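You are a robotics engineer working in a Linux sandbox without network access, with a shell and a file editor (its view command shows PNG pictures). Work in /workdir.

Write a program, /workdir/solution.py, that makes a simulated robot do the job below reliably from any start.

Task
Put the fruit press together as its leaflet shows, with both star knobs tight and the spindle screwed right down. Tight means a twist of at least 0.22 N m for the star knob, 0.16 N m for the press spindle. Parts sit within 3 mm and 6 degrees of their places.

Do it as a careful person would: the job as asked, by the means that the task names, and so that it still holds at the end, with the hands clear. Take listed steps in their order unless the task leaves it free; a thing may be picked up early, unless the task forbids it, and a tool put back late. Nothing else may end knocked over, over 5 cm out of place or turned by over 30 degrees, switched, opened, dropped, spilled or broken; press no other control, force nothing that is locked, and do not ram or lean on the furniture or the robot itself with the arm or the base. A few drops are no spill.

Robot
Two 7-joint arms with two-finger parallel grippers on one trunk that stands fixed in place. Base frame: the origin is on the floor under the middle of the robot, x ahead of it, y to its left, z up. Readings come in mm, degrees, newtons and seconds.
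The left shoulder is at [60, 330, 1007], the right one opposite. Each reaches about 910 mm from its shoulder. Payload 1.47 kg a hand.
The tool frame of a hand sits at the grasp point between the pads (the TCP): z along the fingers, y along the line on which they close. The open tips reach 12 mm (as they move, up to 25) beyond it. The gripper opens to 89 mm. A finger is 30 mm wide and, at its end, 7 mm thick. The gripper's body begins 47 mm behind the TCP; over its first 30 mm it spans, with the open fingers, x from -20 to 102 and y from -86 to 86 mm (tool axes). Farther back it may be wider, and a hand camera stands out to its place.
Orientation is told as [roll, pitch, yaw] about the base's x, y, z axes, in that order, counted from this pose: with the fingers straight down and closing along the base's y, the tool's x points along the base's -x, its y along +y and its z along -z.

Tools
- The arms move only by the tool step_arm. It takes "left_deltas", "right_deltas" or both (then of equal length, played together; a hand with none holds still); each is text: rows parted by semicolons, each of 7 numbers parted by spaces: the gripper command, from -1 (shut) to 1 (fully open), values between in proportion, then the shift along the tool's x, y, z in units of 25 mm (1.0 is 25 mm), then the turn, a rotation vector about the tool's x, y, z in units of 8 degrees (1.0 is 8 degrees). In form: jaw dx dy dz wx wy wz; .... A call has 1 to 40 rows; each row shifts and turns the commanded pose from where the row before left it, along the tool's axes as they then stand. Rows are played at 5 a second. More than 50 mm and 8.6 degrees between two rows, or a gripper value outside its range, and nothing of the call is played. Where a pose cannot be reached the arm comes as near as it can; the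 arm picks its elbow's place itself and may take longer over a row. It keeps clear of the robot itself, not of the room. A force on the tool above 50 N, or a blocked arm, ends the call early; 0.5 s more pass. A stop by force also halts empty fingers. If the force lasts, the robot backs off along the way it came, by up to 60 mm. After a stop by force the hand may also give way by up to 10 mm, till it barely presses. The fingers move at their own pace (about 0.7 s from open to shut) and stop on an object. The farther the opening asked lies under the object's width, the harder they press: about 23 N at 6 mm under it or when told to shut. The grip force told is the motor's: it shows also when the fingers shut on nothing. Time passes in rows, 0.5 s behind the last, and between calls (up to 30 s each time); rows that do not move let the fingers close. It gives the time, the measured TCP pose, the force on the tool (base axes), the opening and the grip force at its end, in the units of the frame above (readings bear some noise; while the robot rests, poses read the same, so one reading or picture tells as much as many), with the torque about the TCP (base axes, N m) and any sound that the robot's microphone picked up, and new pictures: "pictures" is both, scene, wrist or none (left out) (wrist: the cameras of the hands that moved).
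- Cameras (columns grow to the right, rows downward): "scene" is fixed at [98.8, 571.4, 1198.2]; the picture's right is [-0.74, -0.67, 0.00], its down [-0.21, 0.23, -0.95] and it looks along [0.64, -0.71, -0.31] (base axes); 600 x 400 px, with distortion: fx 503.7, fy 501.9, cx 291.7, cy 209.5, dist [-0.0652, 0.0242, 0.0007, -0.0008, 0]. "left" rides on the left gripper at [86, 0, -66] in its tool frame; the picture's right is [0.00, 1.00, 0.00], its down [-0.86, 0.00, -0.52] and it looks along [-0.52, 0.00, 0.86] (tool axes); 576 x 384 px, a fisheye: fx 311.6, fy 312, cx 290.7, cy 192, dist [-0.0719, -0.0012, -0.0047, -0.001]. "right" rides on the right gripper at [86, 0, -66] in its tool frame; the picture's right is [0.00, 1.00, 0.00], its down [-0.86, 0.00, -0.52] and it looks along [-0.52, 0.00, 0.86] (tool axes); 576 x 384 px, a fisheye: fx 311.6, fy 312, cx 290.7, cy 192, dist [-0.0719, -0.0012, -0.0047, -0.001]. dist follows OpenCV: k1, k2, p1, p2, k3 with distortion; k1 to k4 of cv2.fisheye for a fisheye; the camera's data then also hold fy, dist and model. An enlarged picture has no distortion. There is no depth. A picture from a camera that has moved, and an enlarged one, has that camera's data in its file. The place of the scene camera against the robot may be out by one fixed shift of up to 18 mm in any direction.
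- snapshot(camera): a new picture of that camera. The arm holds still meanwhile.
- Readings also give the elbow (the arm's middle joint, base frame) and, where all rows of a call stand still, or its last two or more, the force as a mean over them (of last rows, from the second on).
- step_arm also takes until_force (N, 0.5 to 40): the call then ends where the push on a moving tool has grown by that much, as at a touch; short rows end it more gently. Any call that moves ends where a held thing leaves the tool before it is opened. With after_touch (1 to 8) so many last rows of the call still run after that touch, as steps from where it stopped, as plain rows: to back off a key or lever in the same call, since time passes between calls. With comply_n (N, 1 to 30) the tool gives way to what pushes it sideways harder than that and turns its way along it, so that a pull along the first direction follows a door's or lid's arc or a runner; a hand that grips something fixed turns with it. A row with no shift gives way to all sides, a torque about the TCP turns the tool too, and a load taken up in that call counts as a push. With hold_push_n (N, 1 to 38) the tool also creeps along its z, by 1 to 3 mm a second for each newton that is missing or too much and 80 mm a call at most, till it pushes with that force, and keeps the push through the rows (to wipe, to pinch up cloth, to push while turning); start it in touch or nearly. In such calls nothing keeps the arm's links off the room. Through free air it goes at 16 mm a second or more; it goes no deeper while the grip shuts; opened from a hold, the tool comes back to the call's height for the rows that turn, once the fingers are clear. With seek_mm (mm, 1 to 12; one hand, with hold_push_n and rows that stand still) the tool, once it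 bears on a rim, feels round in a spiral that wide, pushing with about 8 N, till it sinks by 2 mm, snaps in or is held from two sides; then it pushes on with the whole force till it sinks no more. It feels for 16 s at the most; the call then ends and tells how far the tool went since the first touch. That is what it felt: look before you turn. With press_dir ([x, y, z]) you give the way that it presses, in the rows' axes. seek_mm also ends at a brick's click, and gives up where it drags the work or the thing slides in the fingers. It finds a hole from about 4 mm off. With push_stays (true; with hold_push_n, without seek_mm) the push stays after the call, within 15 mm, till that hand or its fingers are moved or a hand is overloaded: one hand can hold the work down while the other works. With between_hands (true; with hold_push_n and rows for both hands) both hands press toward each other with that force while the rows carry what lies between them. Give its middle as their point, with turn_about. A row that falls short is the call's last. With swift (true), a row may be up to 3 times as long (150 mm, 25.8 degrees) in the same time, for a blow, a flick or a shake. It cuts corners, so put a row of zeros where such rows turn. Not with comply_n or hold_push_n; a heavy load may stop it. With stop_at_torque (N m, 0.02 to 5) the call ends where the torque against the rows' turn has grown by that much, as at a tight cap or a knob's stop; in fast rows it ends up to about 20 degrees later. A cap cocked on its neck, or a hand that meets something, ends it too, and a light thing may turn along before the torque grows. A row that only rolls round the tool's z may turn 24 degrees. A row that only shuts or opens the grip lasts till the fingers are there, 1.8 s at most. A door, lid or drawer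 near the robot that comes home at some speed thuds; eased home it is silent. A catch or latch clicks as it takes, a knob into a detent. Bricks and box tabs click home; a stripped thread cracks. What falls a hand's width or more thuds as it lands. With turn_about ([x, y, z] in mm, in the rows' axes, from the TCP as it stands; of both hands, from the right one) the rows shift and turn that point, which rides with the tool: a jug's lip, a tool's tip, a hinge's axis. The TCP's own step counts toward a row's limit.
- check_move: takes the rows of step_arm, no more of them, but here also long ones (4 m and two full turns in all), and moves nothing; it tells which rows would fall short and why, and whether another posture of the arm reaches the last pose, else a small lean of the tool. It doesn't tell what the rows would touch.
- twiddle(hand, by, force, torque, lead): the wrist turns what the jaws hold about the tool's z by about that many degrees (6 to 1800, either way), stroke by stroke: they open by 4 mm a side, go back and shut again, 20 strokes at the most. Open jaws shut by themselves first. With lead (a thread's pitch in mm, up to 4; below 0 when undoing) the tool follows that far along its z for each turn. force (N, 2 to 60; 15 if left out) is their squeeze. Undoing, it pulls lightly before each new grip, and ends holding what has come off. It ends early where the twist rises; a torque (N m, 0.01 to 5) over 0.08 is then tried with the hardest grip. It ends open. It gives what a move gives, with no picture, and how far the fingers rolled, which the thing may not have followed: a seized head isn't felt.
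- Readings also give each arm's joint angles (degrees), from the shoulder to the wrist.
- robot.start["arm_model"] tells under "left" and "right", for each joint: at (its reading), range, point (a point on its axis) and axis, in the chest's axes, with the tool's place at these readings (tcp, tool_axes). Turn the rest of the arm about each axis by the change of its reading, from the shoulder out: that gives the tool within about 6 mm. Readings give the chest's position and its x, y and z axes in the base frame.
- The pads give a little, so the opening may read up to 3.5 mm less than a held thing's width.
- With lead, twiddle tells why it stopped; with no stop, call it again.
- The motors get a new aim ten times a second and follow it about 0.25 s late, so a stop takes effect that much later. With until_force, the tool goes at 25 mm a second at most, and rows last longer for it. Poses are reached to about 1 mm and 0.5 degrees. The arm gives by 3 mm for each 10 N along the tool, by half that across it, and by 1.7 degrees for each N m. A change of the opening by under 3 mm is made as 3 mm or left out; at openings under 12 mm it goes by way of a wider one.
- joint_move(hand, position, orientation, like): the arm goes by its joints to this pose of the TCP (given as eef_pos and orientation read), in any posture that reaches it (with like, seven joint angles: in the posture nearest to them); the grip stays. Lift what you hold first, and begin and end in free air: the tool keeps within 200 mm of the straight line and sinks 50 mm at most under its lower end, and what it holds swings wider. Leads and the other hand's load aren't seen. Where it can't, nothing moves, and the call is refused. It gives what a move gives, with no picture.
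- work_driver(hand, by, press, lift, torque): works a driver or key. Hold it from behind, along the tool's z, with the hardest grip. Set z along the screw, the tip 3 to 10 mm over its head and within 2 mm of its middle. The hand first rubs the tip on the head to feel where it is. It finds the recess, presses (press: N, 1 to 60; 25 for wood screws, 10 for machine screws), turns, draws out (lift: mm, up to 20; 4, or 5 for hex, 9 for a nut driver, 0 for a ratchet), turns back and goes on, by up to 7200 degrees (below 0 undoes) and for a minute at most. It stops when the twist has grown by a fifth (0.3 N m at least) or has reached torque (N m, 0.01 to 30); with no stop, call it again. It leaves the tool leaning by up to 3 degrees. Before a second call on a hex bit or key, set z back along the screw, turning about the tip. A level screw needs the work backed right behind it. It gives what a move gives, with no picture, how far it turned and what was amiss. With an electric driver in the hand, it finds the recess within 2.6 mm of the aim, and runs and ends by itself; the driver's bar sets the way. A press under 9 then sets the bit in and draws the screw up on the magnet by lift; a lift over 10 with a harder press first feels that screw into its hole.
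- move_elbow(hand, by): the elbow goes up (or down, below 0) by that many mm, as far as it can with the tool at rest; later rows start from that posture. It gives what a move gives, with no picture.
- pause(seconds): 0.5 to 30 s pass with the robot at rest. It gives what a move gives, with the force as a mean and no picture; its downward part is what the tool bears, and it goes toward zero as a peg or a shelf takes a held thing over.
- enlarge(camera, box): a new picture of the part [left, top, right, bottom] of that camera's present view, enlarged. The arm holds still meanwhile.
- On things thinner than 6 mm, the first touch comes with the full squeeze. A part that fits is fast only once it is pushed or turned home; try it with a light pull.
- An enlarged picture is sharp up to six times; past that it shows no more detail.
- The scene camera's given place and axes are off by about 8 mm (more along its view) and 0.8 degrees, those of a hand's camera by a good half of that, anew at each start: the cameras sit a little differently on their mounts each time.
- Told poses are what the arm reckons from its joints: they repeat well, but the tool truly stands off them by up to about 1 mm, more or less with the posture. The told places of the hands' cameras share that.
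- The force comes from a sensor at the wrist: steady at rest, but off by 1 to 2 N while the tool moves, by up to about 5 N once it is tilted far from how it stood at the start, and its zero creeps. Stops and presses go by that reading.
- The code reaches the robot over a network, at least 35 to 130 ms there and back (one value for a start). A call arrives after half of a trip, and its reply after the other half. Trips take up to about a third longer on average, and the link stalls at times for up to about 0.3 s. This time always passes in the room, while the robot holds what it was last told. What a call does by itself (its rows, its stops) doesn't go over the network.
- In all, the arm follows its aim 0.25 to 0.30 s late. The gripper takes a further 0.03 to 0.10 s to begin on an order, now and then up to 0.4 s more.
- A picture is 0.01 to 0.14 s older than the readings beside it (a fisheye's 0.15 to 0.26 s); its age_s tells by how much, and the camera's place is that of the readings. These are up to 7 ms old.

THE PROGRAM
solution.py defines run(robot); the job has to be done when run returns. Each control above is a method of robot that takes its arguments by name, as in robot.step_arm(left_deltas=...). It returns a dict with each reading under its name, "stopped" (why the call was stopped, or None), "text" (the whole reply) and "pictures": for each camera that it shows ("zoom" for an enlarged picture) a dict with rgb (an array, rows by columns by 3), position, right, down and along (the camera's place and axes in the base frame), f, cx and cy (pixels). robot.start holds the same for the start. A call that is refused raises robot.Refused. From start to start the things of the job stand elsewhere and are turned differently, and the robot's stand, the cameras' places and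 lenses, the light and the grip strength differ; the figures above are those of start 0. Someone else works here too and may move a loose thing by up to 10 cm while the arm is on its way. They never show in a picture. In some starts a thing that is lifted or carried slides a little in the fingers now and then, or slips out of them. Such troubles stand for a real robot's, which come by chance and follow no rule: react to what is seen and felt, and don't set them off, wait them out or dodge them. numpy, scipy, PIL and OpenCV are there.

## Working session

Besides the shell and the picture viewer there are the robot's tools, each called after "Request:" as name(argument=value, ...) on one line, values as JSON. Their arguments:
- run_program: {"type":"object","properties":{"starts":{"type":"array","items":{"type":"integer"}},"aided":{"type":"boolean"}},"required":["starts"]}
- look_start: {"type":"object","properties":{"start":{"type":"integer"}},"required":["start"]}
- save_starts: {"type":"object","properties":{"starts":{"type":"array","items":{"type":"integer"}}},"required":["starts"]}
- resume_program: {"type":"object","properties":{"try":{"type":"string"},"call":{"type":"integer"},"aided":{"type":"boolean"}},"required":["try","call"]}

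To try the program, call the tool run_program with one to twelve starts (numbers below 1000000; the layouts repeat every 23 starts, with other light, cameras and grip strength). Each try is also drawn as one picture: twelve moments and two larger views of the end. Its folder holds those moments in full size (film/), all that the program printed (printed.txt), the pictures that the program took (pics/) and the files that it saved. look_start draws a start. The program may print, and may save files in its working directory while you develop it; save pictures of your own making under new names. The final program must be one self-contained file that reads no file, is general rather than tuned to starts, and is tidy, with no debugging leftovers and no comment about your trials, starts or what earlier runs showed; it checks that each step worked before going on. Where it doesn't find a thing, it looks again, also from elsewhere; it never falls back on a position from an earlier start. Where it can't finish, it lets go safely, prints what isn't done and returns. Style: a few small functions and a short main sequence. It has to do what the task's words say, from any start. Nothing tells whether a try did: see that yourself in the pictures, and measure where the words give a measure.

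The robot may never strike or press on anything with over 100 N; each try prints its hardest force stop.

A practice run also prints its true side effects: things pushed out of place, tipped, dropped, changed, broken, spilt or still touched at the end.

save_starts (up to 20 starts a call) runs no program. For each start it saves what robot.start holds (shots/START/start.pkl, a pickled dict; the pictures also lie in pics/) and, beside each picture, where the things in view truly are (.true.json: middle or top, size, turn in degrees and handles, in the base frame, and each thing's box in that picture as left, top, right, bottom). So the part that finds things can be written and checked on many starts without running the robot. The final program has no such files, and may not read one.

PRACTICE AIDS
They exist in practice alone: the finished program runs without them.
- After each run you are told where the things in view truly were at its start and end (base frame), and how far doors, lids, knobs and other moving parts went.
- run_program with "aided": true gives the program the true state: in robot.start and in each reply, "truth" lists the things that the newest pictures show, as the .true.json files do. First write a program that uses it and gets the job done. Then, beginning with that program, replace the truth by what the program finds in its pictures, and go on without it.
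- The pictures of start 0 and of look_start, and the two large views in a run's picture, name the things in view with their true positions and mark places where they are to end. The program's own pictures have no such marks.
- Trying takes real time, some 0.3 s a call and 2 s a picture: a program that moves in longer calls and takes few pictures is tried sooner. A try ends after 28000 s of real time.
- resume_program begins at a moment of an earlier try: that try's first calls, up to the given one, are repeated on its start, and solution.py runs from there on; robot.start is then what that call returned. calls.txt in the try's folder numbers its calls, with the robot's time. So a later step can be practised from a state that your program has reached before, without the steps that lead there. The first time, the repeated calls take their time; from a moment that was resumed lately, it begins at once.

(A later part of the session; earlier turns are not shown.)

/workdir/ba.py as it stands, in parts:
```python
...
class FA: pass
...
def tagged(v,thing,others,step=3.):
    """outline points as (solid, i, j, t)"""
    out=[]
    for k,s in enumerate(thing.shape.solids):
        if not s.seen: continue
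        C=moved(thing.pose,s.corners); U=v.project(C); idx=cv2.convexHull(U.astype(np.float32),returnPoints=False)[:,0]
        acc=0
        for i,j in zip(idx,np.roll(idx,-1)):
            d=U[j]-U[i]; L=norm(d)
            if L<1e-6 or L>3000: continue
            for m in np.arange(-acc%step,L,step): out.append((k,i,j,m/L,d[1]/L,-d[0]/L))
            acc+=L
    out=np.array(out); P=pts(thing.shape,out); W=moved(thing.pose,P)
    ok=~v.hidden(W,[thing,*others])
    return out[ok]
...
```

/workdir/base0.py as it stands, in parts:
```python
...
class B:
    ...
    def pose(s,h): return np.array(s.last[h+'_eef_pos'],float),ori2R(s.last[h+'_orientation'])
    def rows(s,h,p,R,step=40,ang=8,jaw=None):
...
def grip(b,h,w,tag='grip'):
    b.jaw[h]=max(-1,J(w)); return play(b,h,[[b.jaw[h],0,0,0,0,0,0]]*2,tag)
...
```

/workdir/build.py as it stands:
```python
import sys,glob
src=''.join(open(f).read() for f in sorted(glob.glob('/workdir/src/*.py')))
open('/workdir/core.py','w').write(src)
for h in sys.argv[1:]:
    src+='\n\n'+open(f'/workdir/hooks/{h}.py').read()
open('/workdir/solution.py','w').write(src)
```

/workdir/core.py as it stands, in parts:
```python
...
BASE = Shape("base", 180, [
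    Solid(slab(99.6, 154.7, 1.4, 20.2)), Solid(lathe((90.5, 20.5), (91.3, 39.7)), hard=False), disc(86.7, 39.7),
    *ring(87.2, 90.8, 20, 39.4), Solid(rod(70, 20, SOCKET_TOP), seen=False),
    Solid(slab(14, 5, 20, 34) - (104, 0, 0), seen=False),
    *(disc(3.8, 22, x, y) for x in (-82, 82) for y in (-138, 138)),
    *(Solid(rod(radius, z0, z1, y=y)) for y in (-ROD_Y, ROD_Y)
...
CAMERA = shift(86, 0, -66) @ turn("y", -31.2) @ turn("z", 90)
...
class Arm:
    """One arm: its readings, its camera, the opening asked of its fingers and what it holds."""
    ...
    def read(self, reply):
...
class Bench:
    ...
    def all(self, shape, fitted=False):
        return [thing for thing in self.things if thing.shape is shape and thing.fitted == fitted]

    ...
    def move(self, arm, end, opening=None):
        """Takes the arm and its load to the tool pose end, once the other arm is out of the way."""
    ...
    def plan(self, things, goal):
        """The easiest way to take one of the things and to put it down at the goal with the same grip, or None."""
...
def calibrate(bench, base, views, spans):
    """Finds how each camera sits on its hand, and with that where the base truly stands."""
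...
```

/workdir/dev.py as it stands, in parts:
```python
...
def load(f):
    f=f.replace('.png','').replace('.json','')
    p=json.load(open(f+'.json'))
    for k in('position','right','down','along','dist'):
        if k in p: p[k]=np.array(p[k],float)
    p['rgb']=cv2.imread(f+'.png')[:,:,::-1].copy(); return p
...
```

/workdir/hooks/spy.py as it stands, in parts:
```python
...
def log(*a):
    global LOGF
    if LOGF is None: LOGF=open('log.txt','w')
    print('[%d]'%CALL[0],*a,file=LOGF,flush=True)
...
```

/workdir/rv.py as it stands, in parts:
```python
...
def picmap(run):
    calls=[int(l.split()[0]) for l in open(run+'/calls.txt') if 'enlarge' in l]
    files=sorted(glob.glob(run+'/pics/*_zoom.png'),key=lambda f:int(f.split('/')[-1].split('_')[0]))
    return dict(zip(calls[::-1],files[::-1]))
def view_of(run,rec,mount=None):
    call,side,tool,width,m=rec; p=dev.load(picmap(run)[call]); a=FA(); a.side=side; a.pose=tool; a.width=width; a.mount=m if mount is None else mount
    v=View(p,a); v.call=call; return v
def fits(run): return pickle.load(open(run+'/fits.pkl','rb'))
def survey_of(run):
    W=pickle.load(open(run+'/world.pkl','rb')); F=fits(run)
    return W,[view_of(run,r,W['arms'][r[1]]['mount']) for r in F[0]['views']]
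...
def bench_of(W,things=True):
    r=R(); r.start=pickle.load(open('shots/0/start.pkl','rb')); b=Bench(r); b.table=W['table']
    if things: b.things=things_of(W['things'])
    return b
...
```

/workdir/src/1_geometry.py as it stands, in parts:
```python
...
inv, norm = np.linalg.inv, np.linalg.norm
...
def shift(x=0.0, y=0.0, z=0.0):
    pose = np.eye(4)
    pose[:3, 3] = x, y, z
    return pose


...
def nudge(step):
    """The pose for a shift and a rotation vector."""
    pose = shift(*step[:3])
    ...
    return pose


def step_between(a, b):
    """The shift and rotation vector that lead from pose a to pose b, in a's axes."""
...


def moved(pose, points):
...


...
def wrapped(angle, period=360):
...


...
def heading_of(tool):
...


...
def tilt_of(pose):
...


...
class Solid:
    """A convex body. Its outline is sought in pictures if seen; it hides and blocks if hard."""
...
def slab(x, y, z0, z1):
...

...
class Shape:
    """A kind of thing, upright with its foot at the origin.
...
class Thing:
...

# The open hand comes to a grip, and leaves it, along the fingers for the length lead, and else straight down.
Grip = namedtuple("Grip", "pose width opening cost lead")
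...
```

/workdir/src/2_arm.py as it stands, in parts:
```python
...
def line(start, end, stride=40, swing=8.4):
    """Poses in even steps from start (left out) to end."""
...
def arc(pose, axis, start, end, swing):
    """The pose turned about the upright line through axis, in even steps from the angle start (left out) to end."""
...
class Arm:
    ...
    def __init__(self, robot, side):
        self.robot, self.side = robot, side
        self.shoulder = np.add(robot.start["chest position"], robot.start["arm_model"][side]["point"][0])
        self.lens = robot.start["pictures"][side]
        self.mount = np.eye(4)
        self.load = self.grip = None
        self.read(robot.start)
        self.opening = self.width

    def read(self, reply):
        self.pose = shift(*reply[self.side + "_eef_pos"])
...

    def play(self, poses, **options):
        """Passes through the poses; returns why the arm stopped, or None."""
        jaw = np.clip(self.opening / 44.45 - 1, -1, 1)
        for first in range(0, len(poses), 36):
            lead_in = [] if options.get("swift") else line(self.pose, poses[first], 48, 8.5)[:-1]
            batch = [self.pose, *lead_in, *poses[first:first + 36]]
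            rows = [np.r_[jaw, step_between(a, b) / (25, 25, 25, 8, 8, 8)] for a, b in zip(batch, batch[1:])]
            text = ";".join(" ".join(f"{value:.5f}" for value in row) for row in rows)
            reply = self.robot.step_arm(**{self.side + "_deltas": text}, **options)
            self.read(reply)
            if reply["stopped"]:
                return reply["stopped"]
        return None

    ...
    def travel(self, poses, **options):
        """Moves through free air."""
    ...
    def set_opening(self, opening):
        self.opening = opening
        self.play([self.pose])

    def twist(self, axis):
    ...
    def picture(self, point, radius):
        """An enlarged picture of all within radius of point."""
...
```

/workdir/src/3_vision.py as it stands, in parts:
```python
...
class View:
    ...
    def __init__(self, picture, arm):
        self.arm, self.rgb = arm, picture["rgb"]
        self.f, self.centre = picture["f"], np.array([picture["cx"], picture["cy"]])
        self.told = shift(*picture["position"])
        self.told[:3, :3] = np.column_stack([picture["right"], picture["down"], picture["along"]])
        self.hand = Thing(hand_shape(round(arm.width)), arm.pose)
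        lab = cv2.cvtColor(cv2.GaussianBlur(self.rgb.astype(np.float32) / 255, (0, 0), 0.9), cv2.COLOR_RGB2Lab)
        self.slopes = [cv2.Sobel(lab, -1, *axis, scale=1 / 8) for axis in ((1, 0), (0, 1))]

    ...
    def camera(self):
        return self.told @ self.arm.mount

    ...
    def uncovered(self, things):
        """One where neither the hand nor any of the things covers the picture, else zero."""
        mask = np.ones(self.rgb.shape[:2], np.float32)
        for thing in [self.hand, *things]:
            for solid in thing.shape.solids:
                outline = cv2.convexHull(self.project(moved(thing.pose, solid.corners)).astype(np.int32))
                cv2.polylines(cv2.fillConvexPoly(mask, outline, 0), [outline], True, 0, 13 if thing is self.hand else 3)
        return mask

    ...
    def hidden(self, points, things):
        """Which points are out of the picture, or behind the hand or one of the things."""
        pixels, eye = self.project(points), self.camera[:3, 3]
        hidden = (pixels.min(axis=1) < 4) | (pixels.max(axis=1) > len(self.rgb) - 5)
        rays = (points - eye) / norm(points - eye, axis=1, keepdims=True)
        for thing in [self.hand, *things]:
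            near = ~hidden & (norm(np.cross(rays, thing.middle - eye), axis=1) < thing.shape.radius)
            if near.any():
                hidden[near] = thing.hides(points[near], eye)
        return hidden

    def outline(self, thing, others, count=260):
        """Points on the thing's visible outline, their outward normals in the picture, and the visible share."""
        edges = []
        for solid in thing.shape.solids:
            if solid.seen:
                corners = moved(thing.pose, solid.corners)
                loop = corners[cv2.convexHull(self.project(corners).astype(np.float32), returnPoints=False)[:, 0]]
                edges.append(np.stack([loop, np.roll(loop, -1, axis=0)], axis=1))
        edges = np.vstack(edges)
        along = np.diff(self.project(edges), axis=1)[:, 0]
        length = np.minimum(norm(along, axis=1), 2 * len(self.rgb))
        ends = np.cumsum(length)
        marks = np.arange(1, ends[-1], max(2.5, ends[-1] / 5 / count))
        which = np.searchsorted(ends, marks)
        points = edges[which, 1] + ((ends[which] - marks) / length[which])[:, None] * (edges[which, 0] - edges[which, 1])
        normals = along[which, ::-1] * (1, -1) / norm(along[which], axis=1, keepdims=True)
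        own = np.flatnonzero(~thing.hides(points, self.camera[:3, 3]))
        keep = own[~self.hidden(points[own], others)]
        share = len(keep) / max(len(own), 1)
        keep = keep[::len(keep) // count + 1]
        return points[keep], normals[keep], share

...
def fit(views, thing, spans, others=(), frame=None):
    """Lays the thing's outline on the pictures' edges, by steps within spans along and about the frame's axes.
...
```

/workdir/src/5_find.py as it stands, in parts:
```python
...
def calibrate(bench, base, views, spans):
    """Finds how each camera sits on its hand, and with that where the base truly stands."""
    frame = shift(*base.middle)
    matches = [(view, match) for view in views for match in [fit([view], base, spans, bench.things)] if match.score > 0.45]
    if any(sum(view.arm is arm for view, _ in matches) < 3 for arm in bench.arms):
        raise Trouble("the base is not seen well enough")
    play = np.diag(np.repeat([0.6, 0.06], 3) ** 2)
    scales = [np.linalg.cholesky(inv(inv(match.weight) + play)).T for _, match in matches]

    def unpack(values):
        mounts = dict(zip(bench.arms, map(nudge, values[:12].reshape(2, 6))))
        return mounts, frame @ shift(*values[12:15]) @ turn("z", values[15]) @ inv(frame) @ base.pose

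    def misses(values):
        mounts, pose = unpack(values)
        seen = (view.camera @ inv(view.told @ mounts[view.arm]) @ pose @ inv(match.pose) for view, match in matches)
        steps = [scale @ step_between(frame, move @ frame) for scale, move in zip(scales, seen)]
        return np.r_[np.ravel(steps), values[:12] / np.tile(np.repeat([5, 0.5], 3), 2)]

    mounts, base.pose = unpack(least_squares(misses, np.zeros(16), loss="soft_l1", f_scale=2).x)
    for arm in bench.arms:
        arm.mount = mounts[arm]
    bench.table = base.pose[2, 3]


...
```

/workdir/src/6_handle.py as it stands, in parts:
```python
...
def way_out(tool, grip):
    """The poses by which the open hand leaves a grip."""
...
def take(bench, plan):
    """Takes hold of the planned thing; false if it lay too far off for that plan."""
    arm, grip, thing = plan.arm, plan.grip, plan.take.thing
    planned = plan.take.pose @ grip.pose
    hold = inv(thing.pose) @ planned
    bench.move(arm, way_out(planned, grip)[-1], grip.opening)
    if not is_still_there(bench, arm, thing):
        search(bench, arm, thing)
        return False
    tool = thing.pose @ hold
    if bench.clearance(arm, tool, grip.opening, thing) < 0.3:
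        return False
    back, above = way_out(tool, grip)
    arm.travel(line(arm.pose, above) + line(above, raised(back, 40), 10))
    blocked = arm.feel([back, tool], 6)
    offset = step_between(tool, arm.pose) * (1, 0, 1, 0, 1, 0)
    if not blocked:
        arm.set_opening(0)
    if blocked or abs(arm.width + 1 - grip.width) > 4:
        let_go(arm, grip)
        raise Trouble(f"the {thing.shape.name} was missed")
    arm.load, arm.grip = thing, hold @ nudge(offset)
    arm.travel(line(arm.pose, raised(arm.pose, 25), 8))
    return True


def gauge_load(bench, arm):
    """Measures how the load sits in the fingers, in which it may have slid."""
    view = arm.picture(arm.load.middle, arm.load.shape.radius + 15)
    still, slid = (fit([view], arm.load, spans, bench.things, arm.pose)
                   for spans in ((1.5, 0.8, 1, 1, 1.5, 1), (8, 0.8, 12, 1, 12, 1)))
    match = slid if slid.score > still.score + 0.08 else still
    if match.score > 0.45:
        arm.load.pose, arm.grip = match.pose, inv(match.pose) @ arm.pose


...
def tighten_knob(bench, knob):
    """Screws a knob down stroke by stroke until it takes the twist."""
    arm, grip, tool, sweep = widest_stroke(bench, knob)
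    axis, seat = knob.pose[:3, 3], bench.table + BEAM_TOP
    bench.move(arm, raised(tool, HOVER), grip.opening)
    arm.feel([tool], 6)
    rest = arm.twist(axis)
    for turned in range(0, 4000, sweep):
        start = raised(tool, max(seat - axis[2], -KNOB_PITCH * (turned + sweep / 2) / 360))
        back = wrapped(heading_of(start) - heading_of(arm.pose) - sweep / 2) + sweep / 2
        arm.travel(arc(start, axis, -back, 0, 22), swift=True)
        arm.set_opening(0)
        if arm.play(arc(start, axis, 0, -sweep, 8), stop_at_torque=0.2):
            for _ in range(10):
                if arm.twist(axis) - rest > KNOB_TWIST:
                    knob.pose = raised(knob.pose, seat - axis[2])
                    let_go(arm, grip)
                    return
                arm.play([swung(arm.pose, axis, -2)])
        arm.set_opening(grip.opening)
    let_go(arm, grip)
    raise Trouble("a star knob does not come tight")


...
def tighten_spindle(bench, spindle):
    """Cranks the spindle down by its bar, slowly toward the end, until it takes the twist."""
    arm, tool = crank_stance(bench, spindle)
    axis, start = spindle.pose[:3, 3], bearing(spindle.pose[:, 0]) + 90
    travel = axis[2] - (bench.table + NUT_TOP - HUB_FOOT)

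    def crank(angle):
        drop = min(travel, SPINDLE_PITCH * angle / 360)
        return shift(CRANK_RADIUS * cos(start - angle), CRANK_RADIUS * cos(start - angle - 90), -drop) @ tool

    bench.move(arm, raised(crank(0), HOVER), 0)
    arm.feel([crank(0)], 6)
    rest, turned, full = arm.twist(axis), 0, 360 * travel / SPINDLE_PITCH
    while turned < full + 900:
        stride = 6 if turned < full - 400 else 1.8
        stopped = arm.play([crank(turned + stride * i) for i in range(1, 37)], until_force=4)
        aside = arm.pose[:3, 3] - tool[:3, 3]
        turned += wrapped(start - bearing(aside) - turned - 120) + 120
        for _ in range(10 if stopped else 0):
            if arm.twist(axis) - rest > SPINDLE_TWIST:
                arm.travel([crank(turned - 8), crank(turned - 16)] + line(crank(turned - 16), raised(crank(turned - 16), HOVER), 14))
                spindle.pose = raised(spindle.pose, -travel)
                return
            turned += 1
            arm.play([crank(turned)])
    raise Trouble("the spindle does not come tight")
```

View /workdir/tmp/f.png

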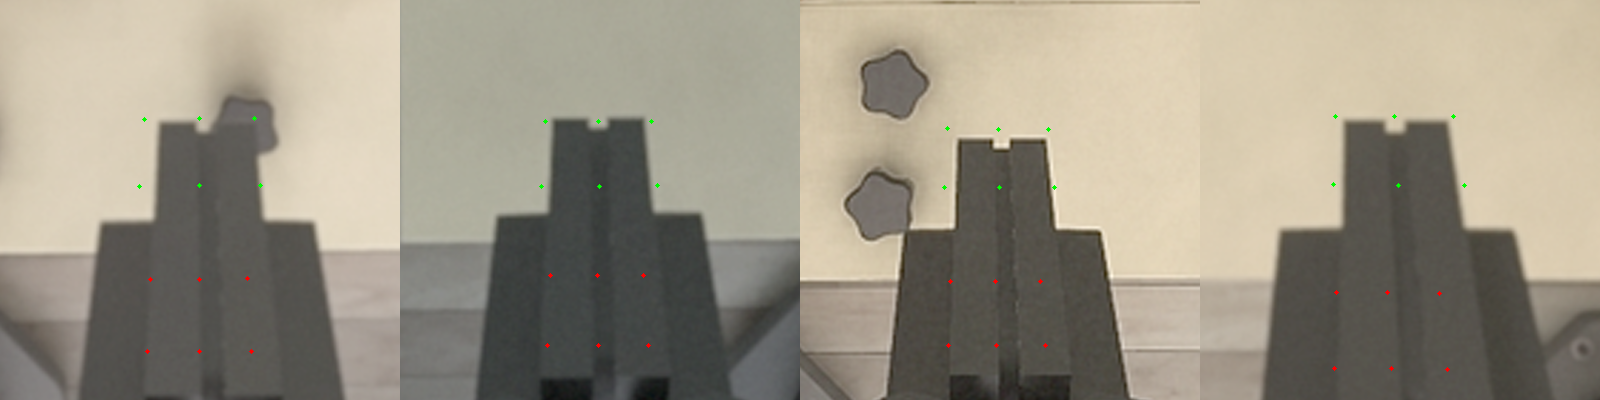

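```bash
cd /workdir && python - <<'E'
p='src/1_geometry.py'; s=open(p).read()
s=s.replace('''# The open hand comes to a grip''','''# The shut fingertips' face toward the camera.
TIPS = Shape("fingertips", 360, [Solid(slab(0.01, 6.1, 9, 24.3) + (15, 0, 0))])

# The open hand comes to a grip''')
open(p,'w').write(s)
p='src/3_vision.py'; s=open(p).read()
s=s.replace('''        """Which points are out of the picture, or behind the hand or one of the things."""''','''        """Which points are out of the picture or behind one of the things."""''')
s=s.replace('''        for thing in [self.hand, *things]:
            near = ~hidden''','''        for thing in things:
            near = ~hidden''')
s=s.replace("keep = own[~self.hidden(points[own], others)]","keep = own[~self.hidden(points[own], others if thing.shape is TIPS else [self.hand, *others])]")
open(p,'w').write(s)
E
sed -i 's/ok=~v.hidden(W,\[thing,\*others\])/ok=~v.hidden(W,[v.hand,thing,*others])/' ba.py
python build.py spy full; ls runs | tr '\n' ' '; cat > t11.py <<'E'
from rv import *
import os
seen=set()
for run in sorted(glob.glob('runs/0*'))[::-1]:
  if not os.path.exists(run+'/world.pkl') or run.split('start')[1] in seen: continue
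  seen.add(run.split('start')[1]); W,V=survey_of(run)
  for side in('right','left'):
    out=[]
    for v in V:
      if v.arm.side==side:
        m=fit([v],Thing(TIPS,v.hand.pose),(0,8,8,0,0,0),frame=v.hand.pose); out.append(np.r_[step_between(v.hand.pose,m.pose)[1:3],m.score]); d=step_between(v.hand.pose@CAMERA,v.told)
    print(run,side,np.round(out,2).tolist(),d.round(2),step_between(np.eye(4),W['arms'][side]['mount']).round(1))
E
python t11.py
```

```text
002_start2 003_start2 004_start2 005_start2 006_start2 007_start2 008_start2 009_start2 010_start0 010_start1 010_start3 010_start4 010_start5 010_start6 011_start0 011_start2 011_start7 011_start8 012_start0 012_start2 012_start7 012_start8 013_start0 013_start2 013_start7 013_start8 runs/013_start8 right [[1.51, -3.07, 0.67], [1.4, -3.03, 0.68], [1.28, -3.2, 0.68], [1.41, -2.99, 0.68]] [ 0.1  -0.1  -0.5   0.01 -0.02  0.01] [ 0.9 -3.  -9.  -0.1 -0.2  0.4]
runs/013_start8 left [[0.41, 0.26, 0.68], [0.26, 0.17, 0.66], [0.02, 0.68, 0.55], [0.52, 0.24, 0.66]] [ 0.28  0.25  0.04  0.05 -0.    0.05] [-3.3  0.4  0.5  0.2  0.  -0.3]
runs/013_start7 right [[-0.04, -2.29, 0.71], [0.43, -2.09, 0.7], [0.06, -2.29, 0.72], [0.29, -1.88, 0.72]] [ 0.22 -0.08 -0.13  0.12 -0.06 -0.04] [-2.9 -0.1 -5.3  0.4  0.5 -0.1]
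runs/013_start7 left [[-0.11, -1.2, 0.67], [0.1, -0.71, 0.67], [-0.18, -0.25, 0.63], [-0.49, -1.19, 0.68]] [-0.48  0.72  0.37  0.06 -0.02  0.02] [-5.2  2.7 12.5  0.3 -0.1 -0.3]
runs/013_start2 right [[1.2, -1.97, 0.72], [1.49, -1.52, 0.68], [1.38, -2.2, 0.7], [1.01, 8.15, 0.45]] [ 0.41 -0.35 -0.47  0.03 -0.07  0.07] [ 3.6 -3.7 -3.3 -0.   0.3 -0.3]
runs/013_start2 left [[0.35, -1.75, 0.71], [0.56, -1.68, 0.7], [0.7, 3.96, 0.53], [0.37, -1.84, 0.67]] [ 1.   -1.35  0.23  0.04 -0.03  0.03] [-3.4  7.1 -2.4 -0.4  0.1 -0.3]
runs/013_start0 right [[1.06, -0.63, 0.68], [0.9, -0.52, 0.64], [0.86, -0.5, 0.66], [0.96, 5.8, 0.56]] [-0.24 -0.78 -0.04 -0.02  0.05 -0.04] [-0.4 -1.8  4.2 -0.1  0.1  0.2]
runs/013_start0 left [[0.09, 0.16, 0.68], [-0.02, 0.67, 0.68], [0.19, 0.36, 0.55], [0.0, 0.48, 0.69]] [-0.81 -1.18  0.16  0.05  0.06 -0.04] [-0.9 -2.4  0.3 -0.2  0.4  0.2]
```

```bash
cd /workdir && cat > t11.py <<'E'
from rv import *
run='runs/013_start2'
W,V=survey_of(run)
for v in V: print(v.arm.side,step_between(v.hand.pose@CAMERA,v.told).round(2))
run='runs/013_start0'
for f in fits(run):
    if len(f['views'])==1 and f['views'][0][0] in(59,60,61,70,76,77,92,93):
        v=view_of(run,f['views'][0]); print(v.call,v.arm.side,step_between(v.hand.pose@CAMERA,v.told).round(2))
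E
python t11.py; ls runs/013_start0/pics | head -5; cat runs/013_start0/pics/$(ls runs/013_start0/pics | grep zoom.json | head -1); grep -n "enlarge" hooks/*.py runs/004_start2/solution.py | head; head -c 600 runs/013_start0/calls.txt
```

```text
right [ 0.46 -0.2  -0.4   0.08 -0.02  0.08]
right [ 0.75 -0.63 -0.39  0.03 -0.03  0.05]
right [ 0.72 -0.05 -0.06  0.08 -0.06  0.07]
right [ 0.41 -0.35 -0.47  0.03 -0.07  0.07]
left [ 1.02 -1.35  0.53  0.04 -0.04  0.02]
left [ 1.09 -1.45  0.23  0.03  0.03  0.06]
left [ 1.38 -1.25  0.44  0.04 -0.05  0.04]
left [ 1.   -1.35  0.23  0.04 -0.03  0.03]
60 left [-1.52  0.66 -1.05  0.11 -0.04 -0.03]
60 left [-1.52  0.66 -1.05  0.11 -0.04 -0.03]
61 left [-2.    0.52 -0.35  0.13 -0.03 -0.08]
70 right [ 0.21 -0.29  0.05  0.05  0.03  0.02]
76 right [-0.17 -0.52 -0.05  0.02 -0.02 -0.09]
76 right [-0.17 -0.52 -0.05  0.02 -0.02 -0.09]
77 right [-0.16 -0.62  0.04  0.03 -0.03 -0.09]
92 right [ 0.13 -0.28  0.28  0.07  0.02  0.02]
92 right [ 0.13 -0.28  0.28  0.07  0.02  0.02]
93 right [-0.01 -0.28 -0.02  0.1   0.04  0.02]
000_left.json
000_left.png
000_right.json
000_right.png
000_scene.json
{"position": [740.5, -549.0, 1182.0], "right": [0.0017, -1.0, -0.001], "down": [-1.0, -0.0017, 0.0028], "along": [-0.0028, 0.0009, -1.0], "f": 300.9, "cx": 289.6, "cy": 287.8, "age_s": 0.177}hooks/collect.py:9:            if n=='enlarge': LOG.append(dict(hand=k['camera'],pic=r['pictures']['zoom'],read={a:b for a,b in s.last.items() if a not in('pictures','truth')},truth=r.get('truth')))
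hooks/spy.py:17:            if n=='enlarge': r['pictures']['zoom']['call']=CALL[0]; s.truth=r.get('truth')
runs/004_start2/solution.py:45:    z=b.r.enlarge(camera=h,box=[int(v) for v in box]); b.last={**b.last,**z}
1 3.0 s joint_move
2 6.1 s joint_move
3 7.6 s step_arm
4 7.7 s enlarge
5 9.7 s step_arm
6 9.8 s enlarge
7 11.9 s step_arm
8 12.0 s enlarge
9 13.9 s step_arm
10 14.0 s enlarge
11 17.5 s step_arm
12 18.9 s step_arm
13 19.0 s enlarge
14 21.0 s step_arm
15 21.1 s enlarge
16 23.2 s step_arm
17 23.3 s enlarge
18 25.2 s step_arm
19 25.3 s enlarge
20 31.9 s step_arm
21 32.0 s enlarge
22 34.3 s step_arm
23 34.4 s enlarge
24 36.8 s step_arm
25 36.9 s enlarge
26 39.0 s step_arm
27 39.1 s enlarge
28 44.4 s step_arm
29 47.5 s step_arm
30 47.6 s enlarge
31 49.9 s step_arm
32 50.0 s enlarge
33 52.4 s step_ar
```

```bash
cd /workdir && cat > t11.py <<'E'
from rv import *
np.set_printoptions(suppress=True,linewidth=200)
for s in range(5):
    st=pickle.load(open(f'shots/{s}/start.pkl','rb')); o=[]
    for side in('left','right'):
        a=FA(); a.side=side; a.load=None; Arm.read(a,st); p=st['pictures'][side]
        o.append((np.array(p['position'])-(a.pose@CAMERA)[:3,3]).round(2))
    print(s,*o)
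for run in('runs/013_start0','runs/013_start2'):
  done=set(); rows=[]
  for f in fits(run):
    for r in f['views']:
        if r[0] in done: continue
        done.add(r[0]); p=json.load(open(picmap(run)[r[0]][:-4]+'.json'))
        rows.append((r[1],r[0],r[2][:3,3].round(0),round(heading_of(r[2])),round(180-tilt_of(r[2])),(np.array(p['position'])-(r[2]@CAMERA)[:3,3]).round(1)))
  for r in sorted(rows,key=lambda r:r[:2])[:26 if run[-1]=='0' else 8]: print(*r)
E
python t11.py; python - <<'E'
import pickle
L=pickle.load(open('/workdir/runs/004_start2/log.pkl','rb')); print(L[0]['read'].keys()); print(L[0]['read']['text'][:600])
E
```

```text
0 [ 0.32  0.3  -0.25] [-0.3  0.2  0. ]
1 [ 0.12 -0.1  -0.15] [-0.12  0.2  -0.15]
2 [-1.79 -1.05 -1.05] [-0.78 -0.68  0.45]
3 [-0.08  1.    0.05] [-0.2  0.4  0. ]
4 [-1.39 -0.25 -0.55] [-0.8  -0.67  0.  ]
left 13 [ 701.  548. 1080.] 0 31 [0.9 0.6 0.1]
left 15 [ 569.  400. 1079.] 0 31 [ 1.4  0.8 -0.1]
left 17 [ 700.  240. 1081.] 0 31 [1.2 0.7 0.4]
left 19 [ 570.   90. 1080.] 0 31 [ 1.2  0.8 -0.2]
left 21 [ 682.  -96. 1013.] -89 38 [1.2 0.5 0.5]
left 23 [ 608. -104. 1017.] -39 10 [ 1.3  0.1 -0.8]
left 25 [ 616. -178. 1012.] 11 38 [ 1.1  0.8 -0.4]
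left 27 [ 653. -137. 1003.] -39 45 [ 0.3 -0.1 -0.3]
left 54 [695. 304. 855.] -45 30 [ 0.9  0.3 -0.4]
left 60 [ 722.  -72. 1006.] -75 30 [1.3 1.  1.1]
left 61 [ 722.  -72. 1006.] -75 30 [1.8 1.  0.4]
left 67 [721. -71. 957.] -75 30 [ 1.2  0.3 -0.1]
right 4 [ 700. -549. 1081.] 0 31 [0.2 0.1 0.6]
right 6 [ 570. -400. 1079.] 0 31 [ 0.5  0.2 -0.1]
right 8 [ 700. -241. 1080.] 0 31 [0.6 0.3 0.6]
right 10 [ 569.  -90. 1080.] 0 31 [0.8 0.2 0. ]
right 30 [ 674. -156. 1013.] -39 38 [ 0.8 -0.2  0.2]
right 32 [ 744. -195. 1017.] 11 10 [0.4 0.7 0.1]
right 34 [ 693. -258. 1013.] 61 38 [0.3 0.5 0.2]
right 36 [ 632. -217. 1003.] 11 45 [0.5 0.4 0.3]
right 38 [ 605. -161.  856.] -30 30 [0.6 0.2 0.3]
right 44 [ 720. -309. 1007.] -60 30 [ 0.5 -0.1  0. ]
right 45 [ 720. -309. 1007.] -60 30 [ 0.6 -0.  -0.1]
right 51 [ 720. -308.  953.] -60 30 [ 0.6 -0.2  0.1]
right 70 [ 540. -166.  827.] 87 30 [ 0.2  0.3 -0.1]
right 76 [ 726. -210.  979.] 90 30 [-0.2  0.5  0. ]
left 13 [ 699.  550. 1079.] 0 31 [ 1.4 -1.  -0.5]
left 15 [ 570.  400. 1080.] 0 31 [ 1.5 -1.1 -0.2]
left 17 [ 700.  240. 1080.] 0 31 [ 1.3 -1.4 -0.4]
left 19 [ 569.   90. 1080.] 0 31 [ 1.4 -1.  -0.2]
left 21 [ 720.  -32. 1011.] -83 38 [-0.2 -2.3  0.3]
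left 23 [ 649.  -46. 1017.] -33 10 [ 0.8 -1.8 -0.7]
left 25 [ 663. -118. 1013.] 17 38 [ 1.2 -0.6  0.1]
left 27 [ 648.  -46. 1003.] -33 45 [ 0.8 -2.  -0.1]
dict_keys(['stopped', 'time', 'left_eef_pos', 'left_orientation', 'left_wrist_force', 'left_mean force', 'left_wrist_torque', 'left_width', 'left_grasp_force', 'left_joint angles', 'left_elbow', 'right_eef_pos', 'right_orientation', 'right_wrist_force', 'right_mean force', 'right_wrist_torque', 'right_width', 'right_grasp_force', 'right_joint angles', 'right_elbow', "right joints allow a turn about the tool's z of", 'chest position', 'chest axes', 'truth', '1.70 times; it has an f, cx and cy of its own'])Traceback (most recent call last):
  File "<stdin>", line 2, in <module>
KeyError: 'text'
```

```bash
cd /workdir && cat > t12.py <<'E'
from rv import *
import core
np.set_printoptions(suppress=True,linewidth=200)
LS=core.least_squares
def ls(*a,**k):
    r=LS(*a,**k); ls.cost=r.cost; return r
core.least_squares=ls
for run in('runs/013_start0','runs/013_start2','runs/013_start7','runs/013_start8'):
  W=pickle.load(open(run+'/world.pkl','rb')); F=fits(run)
  recs={f['views'][0][0]:f['views'][0] for f in F if len(f['views'])==1 and f['shape']=='base' and f['views'][0][0]<=36}
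  for mode in('told','arm'):
    b=bench_of(W); arms={a.side:a for a in b.arms}; V=[]
    for a in b.arms: a.mount=W['arms'][a.side]['mount']
    for r in recs.values():
        v=view_of(run,r); v.arm=arms[r[1]]
        if mode=='arm': v.told=r[2]@CAMERA
        V.append(v)
    base=b.all(BASE)[0]
    for _ in range(2): calibrate(b,base,V,(3,3,3,.6,.6,.6))
    tips={}
    for v in V:
        m=fit([v],Thing(TIPS,v.hand.pose),(0,8,8,0,0,0),frame=v.hand.pose)
        if m.score>.58: tips.setdefault(v.arm.side,[]).append(step_between(v.hand.pose,m.pose)[1:3].round(1).tolist())
    print(run[-6:],mode,'cost %.1f'%ls.cost,base.pose[:3,3].round(1),[step_between(np.eye(4),a.mount).round(1)[:3] for a in b.arms],tips)
E
python t12.py
```

```text
start0 told cost 12.6 [ 726.1 -200.3  739.9] [array([-0.4, -1.7,  4.2]), array([-1.2, -2.5,  0.3])] {'left': [[-0.9, -2.0], [-0.4, 0.5], [-0.1, 1.1], [0.5, -1.1]], 'right': [[1.0, 0.6], [0.7, -0.2], [0.9, 0.4]]}
start0 arm cost 7.2 [ 725.9 -200.4  739.9] [array([-0.7, -2.3,  4. ]), array([-1. , -3.2,  0.4])] {'left': [[0.6, -0.2], [0.7, -0.3], [0.7, 0.1], [0.7, -0.4]], 'right': [[1.1, 0.2], [1.0, -0.0], [1.0, 0.2]]}
start2 told cost 14.5 [ 724.7 -100.3  739.4] [array([ 3.5, -3.7, -3.3]), array([-3.6,  6.9, -2.4])] {'left': [[-0.3, -0.1], [0.3, -1.0], [0.2, -2.1], [0.4, -0.9]], 'right': [[1.4, -1.7], [1.2, -1.6], [0.6, -2.4], [1.6, -2.4]]}
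start2 arm cost 15.6 [724.8 -99.8 739.8] [array([ 3.5, -4.3, -4. ]), array([-3.1,  5.5, -2.7])] {'left': [[-0.2, -1.4], [-0.2, -1.5], [-0.2, -1.4], [-0.3, -1.3]], 'right': [[0.9, -1.3], [0.8, -1.6], [0.9, -1.8], [0.9, -1.6]]}
start7 told cost 11.5 [ 724.6 -150.7  739.5] [array([-3. , -0.1, -5.3]), array([-5.2,  2.7, 12.5])] {'left': [[0.8, -0.1], [0.4, -0.9], [-0.1, 1.1], [0.6, -1.1]], 'right': [[0.3, -1.4], [-0.3, 1.0], [-0.2, -2.1], [0.1, -2.6]]}
start7 arm cost 11.4 [ 725.1 -150.5  739.4] [array([-3.2, -0.5, -5.4]), array([-5.1,  2.9, 12.6])] {'left': [[0.2, -0.1], [0.2, -0.5], [0.2, 2.0], [0.2, -0.3]], 'right': [[-0.1, -1.2], [-0.1, 2.0], [-0.1, -1.5], [-0.0, -1.6]]}
start8 told cost 19.4 [724.  -51.3 738.3] [array([ 0.9, -3.1, -9. ]), array([-3.4,  0.4,  0.5])] {'left': [[0.6, 1.2], [0.8, 0.2], [0.0, 0.6], [1.3, 0.1]], 'right': [[1.5, -2.4], [1.2, -2.5], [1.6, -1.8]]}
start8 arm cost 23.0 [724.3 -51.1 738.6] [array([ 1.1, -3.4, -9.5]), array([-3.2,  0.6,  0.2])] {'left': [[0.4, 0.5], [0.4, 0.3], [0.4, 0.9], [0.4, 0.7]], 'right': [[1.4, -2.0], [1.5, -2.4], [1.5, -2.4], [1.5, -1.8]]}
```

```bash
cd /workdir && python - <<'E'
def sub(p,*pairs):
    s=open(p).read()
    for a,b in pairs:
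        assert s.count(a)==1,(p,a,s.count(a)); s=s.replace(a,b)
    open(p,'w').write(s)
open('ed.py','w').write('''def sub(p,*pairs):
    p='/workdir/'+p; s=open(p).read()
    for a,b in pairs:
        assert s.count(a)==1,(p,a,s.count(a)); s=s.replace(a,b)
    open(p,'w').write(s)
''')
sub('src/1_geometry.py',("slab(0.01, 6.1, 9, 24.3)","slab(0.01, 6.1, 9, 23.4)"))
sub('src/3_vision.py',('''        self.told = shift(*picture["position"])
        self.told[:3, :3] = np.column_stack([picture["right"], picture["down"], picture["along"]])
''',''),("return self.told @ self.arm.mount","return self.hand.pose @ CAMERA @ self.arm.mount"))
sub('src/5_find.py',('''    play = np.diag(np.repeat([0.6, 0.06], 3) ** 2)
''','''    tips = [(view.arm, moved(inv(view.camera) @ match.pose, TIPS.middle)) for view in views for match in
            [fit([view], Thing(TIPS, view.hand.pose), (0, 9, 9, 0, 0, 0), frame=view.hand.pose)] if match.score > 0.55]
    play = np.diag(np.repeat([0.6, 0.06], 3) ** 2)
'''),("seen = (view.camera @ inv(view.told @ mounts[view.arm]) @ pose @ inv(match.pose) for view, match in matches)",
"seen = (view.camera @ inv(view.hand.pose @ CAMERA @ mounts[view.arm]) @ pose @ inv(match.pose) for view, match in matches)"),
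("        return np.r_[np.ravel(steps), values","""        asides = [np.cross(moved(inv(CAMERA @ mounts[arm]), TIPS.middle), tip / norm(tip)) / 0.4 for arm, tip in tips]
        return np.r_[np.ravel(steps), np.ravel(asides), values"""),
('"""Finds how each camera sits on its hand, and with that where the base truly stands."""','"""Finds from the base and the fingertips how each camera sits on its hand, and where the base truly stands."""'))
sub('src/2_arm.py',('''        self.opening = self.width

    def read''','''        self.opening, self.aim = self.width, self.pose

    def read'''),
('''    def play(self, poses, **options):
        """Passes through the poses; returns why the arm stopped, or None."""''','''    def play(self, poses, strained=False, **options):
        """Passes through the poses; returns why the arm stopped, or None.

        The steps count from the measured pose or, where the arm may be strained against something, from its last aim.
        """'''),
('''            lead_in = [] if options.get("swift") else line(self.pose, poses[first], 48, 8.5)[:-1]
            batch = [self.pose, *lead_in''','''            start = self.aim if strained else self.pose
            lead_in = [] if options.get("swift") else line(start, poses[first], 48, 8.5)[:-1]
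            batch = [start, *lead_in'''),
('''            self.read(reply)
            if reply["stopped"]:''','''            self.read(reply)
            self.aim = self.pose if reply["stopped"] else batch[-1]
            if reply["stopped"]:'''),
("        self.play([self.pose])\n","        self.play([self.aim], strained=True)\n"))
sub('src/6_handle.py',('''    planned = plan.take.pose @ grip.pose
    hold = inv(thing.pose) @ planned
    bench.move(arm, way_out(planned, grip)[-1], grip.opening)''','''    thing.pose = plan.take.pose
    bench.move(arm, way_out(thing.pose @ grip.pose, grip)[-1], grip.opening)'''),
("tool = thing.pose @ hold","tool = thing.pose @ grip.pose"),("thing, hold @ nudge(offset)","thing, grip.pose @ nudge(offset)"),
("match = slid if slid.score > still.score + 0.08 else still","match = slid if 0.8 * slid.score > still.score else still"),
('''        back = wrapped(heading_of(start) - heading_of(arm.pose) - sweep / 2) + sweep / 2
        arm.travel(arc(start, axis, -back, 0, 22), swift=True)''','''        back = wrapped(heading_of(start) - heading_of(arm.aim) - sweep / 2) + sweep / 2
        arm.travel(arc(start, axis, -back, 0, 22), strained=True, swift=True)'''),
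("if arm.play(arc(start, axis, 0, -sweep, 8), stop_at_torque=0.2):","if arm.play(arc(start, axis, 0, -sweep, 8), strained=True, stop_at_torque=0.2):"),
("stopped = arm.play([crank(turned + stride * i) for i in range(1, 37)], until_force=4)","stopped = arm.play([crank(turned + stride * i) for i in range(1, 37)], strained=True, until_force=4)"),
('''        aside = arm.pose[:3, 3] - tool[:3, 3]''','''        aside = arm.aim[:3, 3] - tool[:3, 3]'''),
("            arm.play([crank(turned)])","            arm.play([crank(turned)], strained=True)"))
E
python build.py spy full; sed -i "s/for mode in('told','arm'):/for mode in('arm',):/; /if mode=='arm': v.told/d" t12.py; python t12.py; echo '{}' > tmp/cfg.json; nproc
```

```text
start0 arm cost 9.5 [ 725.6 -200.   740. ] [array([-1.8, -1.7,  3.9]), array([-1.7, -2.8,  0.3])] {'left': [[-0.0, 0.0], [0.1, -0.1], [0.0, 0.4], [0.0, -0.2]], 'right': [[0.1, 0.2], [0.0, 0.0], [0.0, 0.2]]}
start2 arm cost 17.3 [724.9 -99.7 739.6] [array([ 2.6, -4.8, -3.8]), array([-2.8,  5.2, -2.5])] {'left': [[-0.1, -0.1], [-0.1, -0.2], [-0.0, -0.1], [-0.1, -0.0]], 'right': [[0.1, 0.2], [0.0, -0.1], [0.1, -0.3], [0.1, -0.1]]}
start7 arm cost 22.9 [ 725.  -150.4  739.5] [array([-3.1, -0.6, -5.4]), array([-5.2,  3.5, 12.5])] {'left': [[-0.0, -0.0], [0.0, -0.4], [0.0, -0.2]], 'right': [[-0.0, -0.3], [-0.0, 3.0], [-0.0, -0.5], [0.0, -0.6]]}
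start8 arm cost 26.6 [724.2 -50.6 738.6] [array([-0.6, -4.4, -9.5]), array([-3.5,  1.6,  0.1])] {'left': [[0.0, 0.0], [0.0, -0.1], [-0.0, 0.3], [0.0, 0.2]], 'right': [[-0.0, -0.0], [0.1, -0.4], [0.1, -0.4], [0.1, 0.3]]}
2
```

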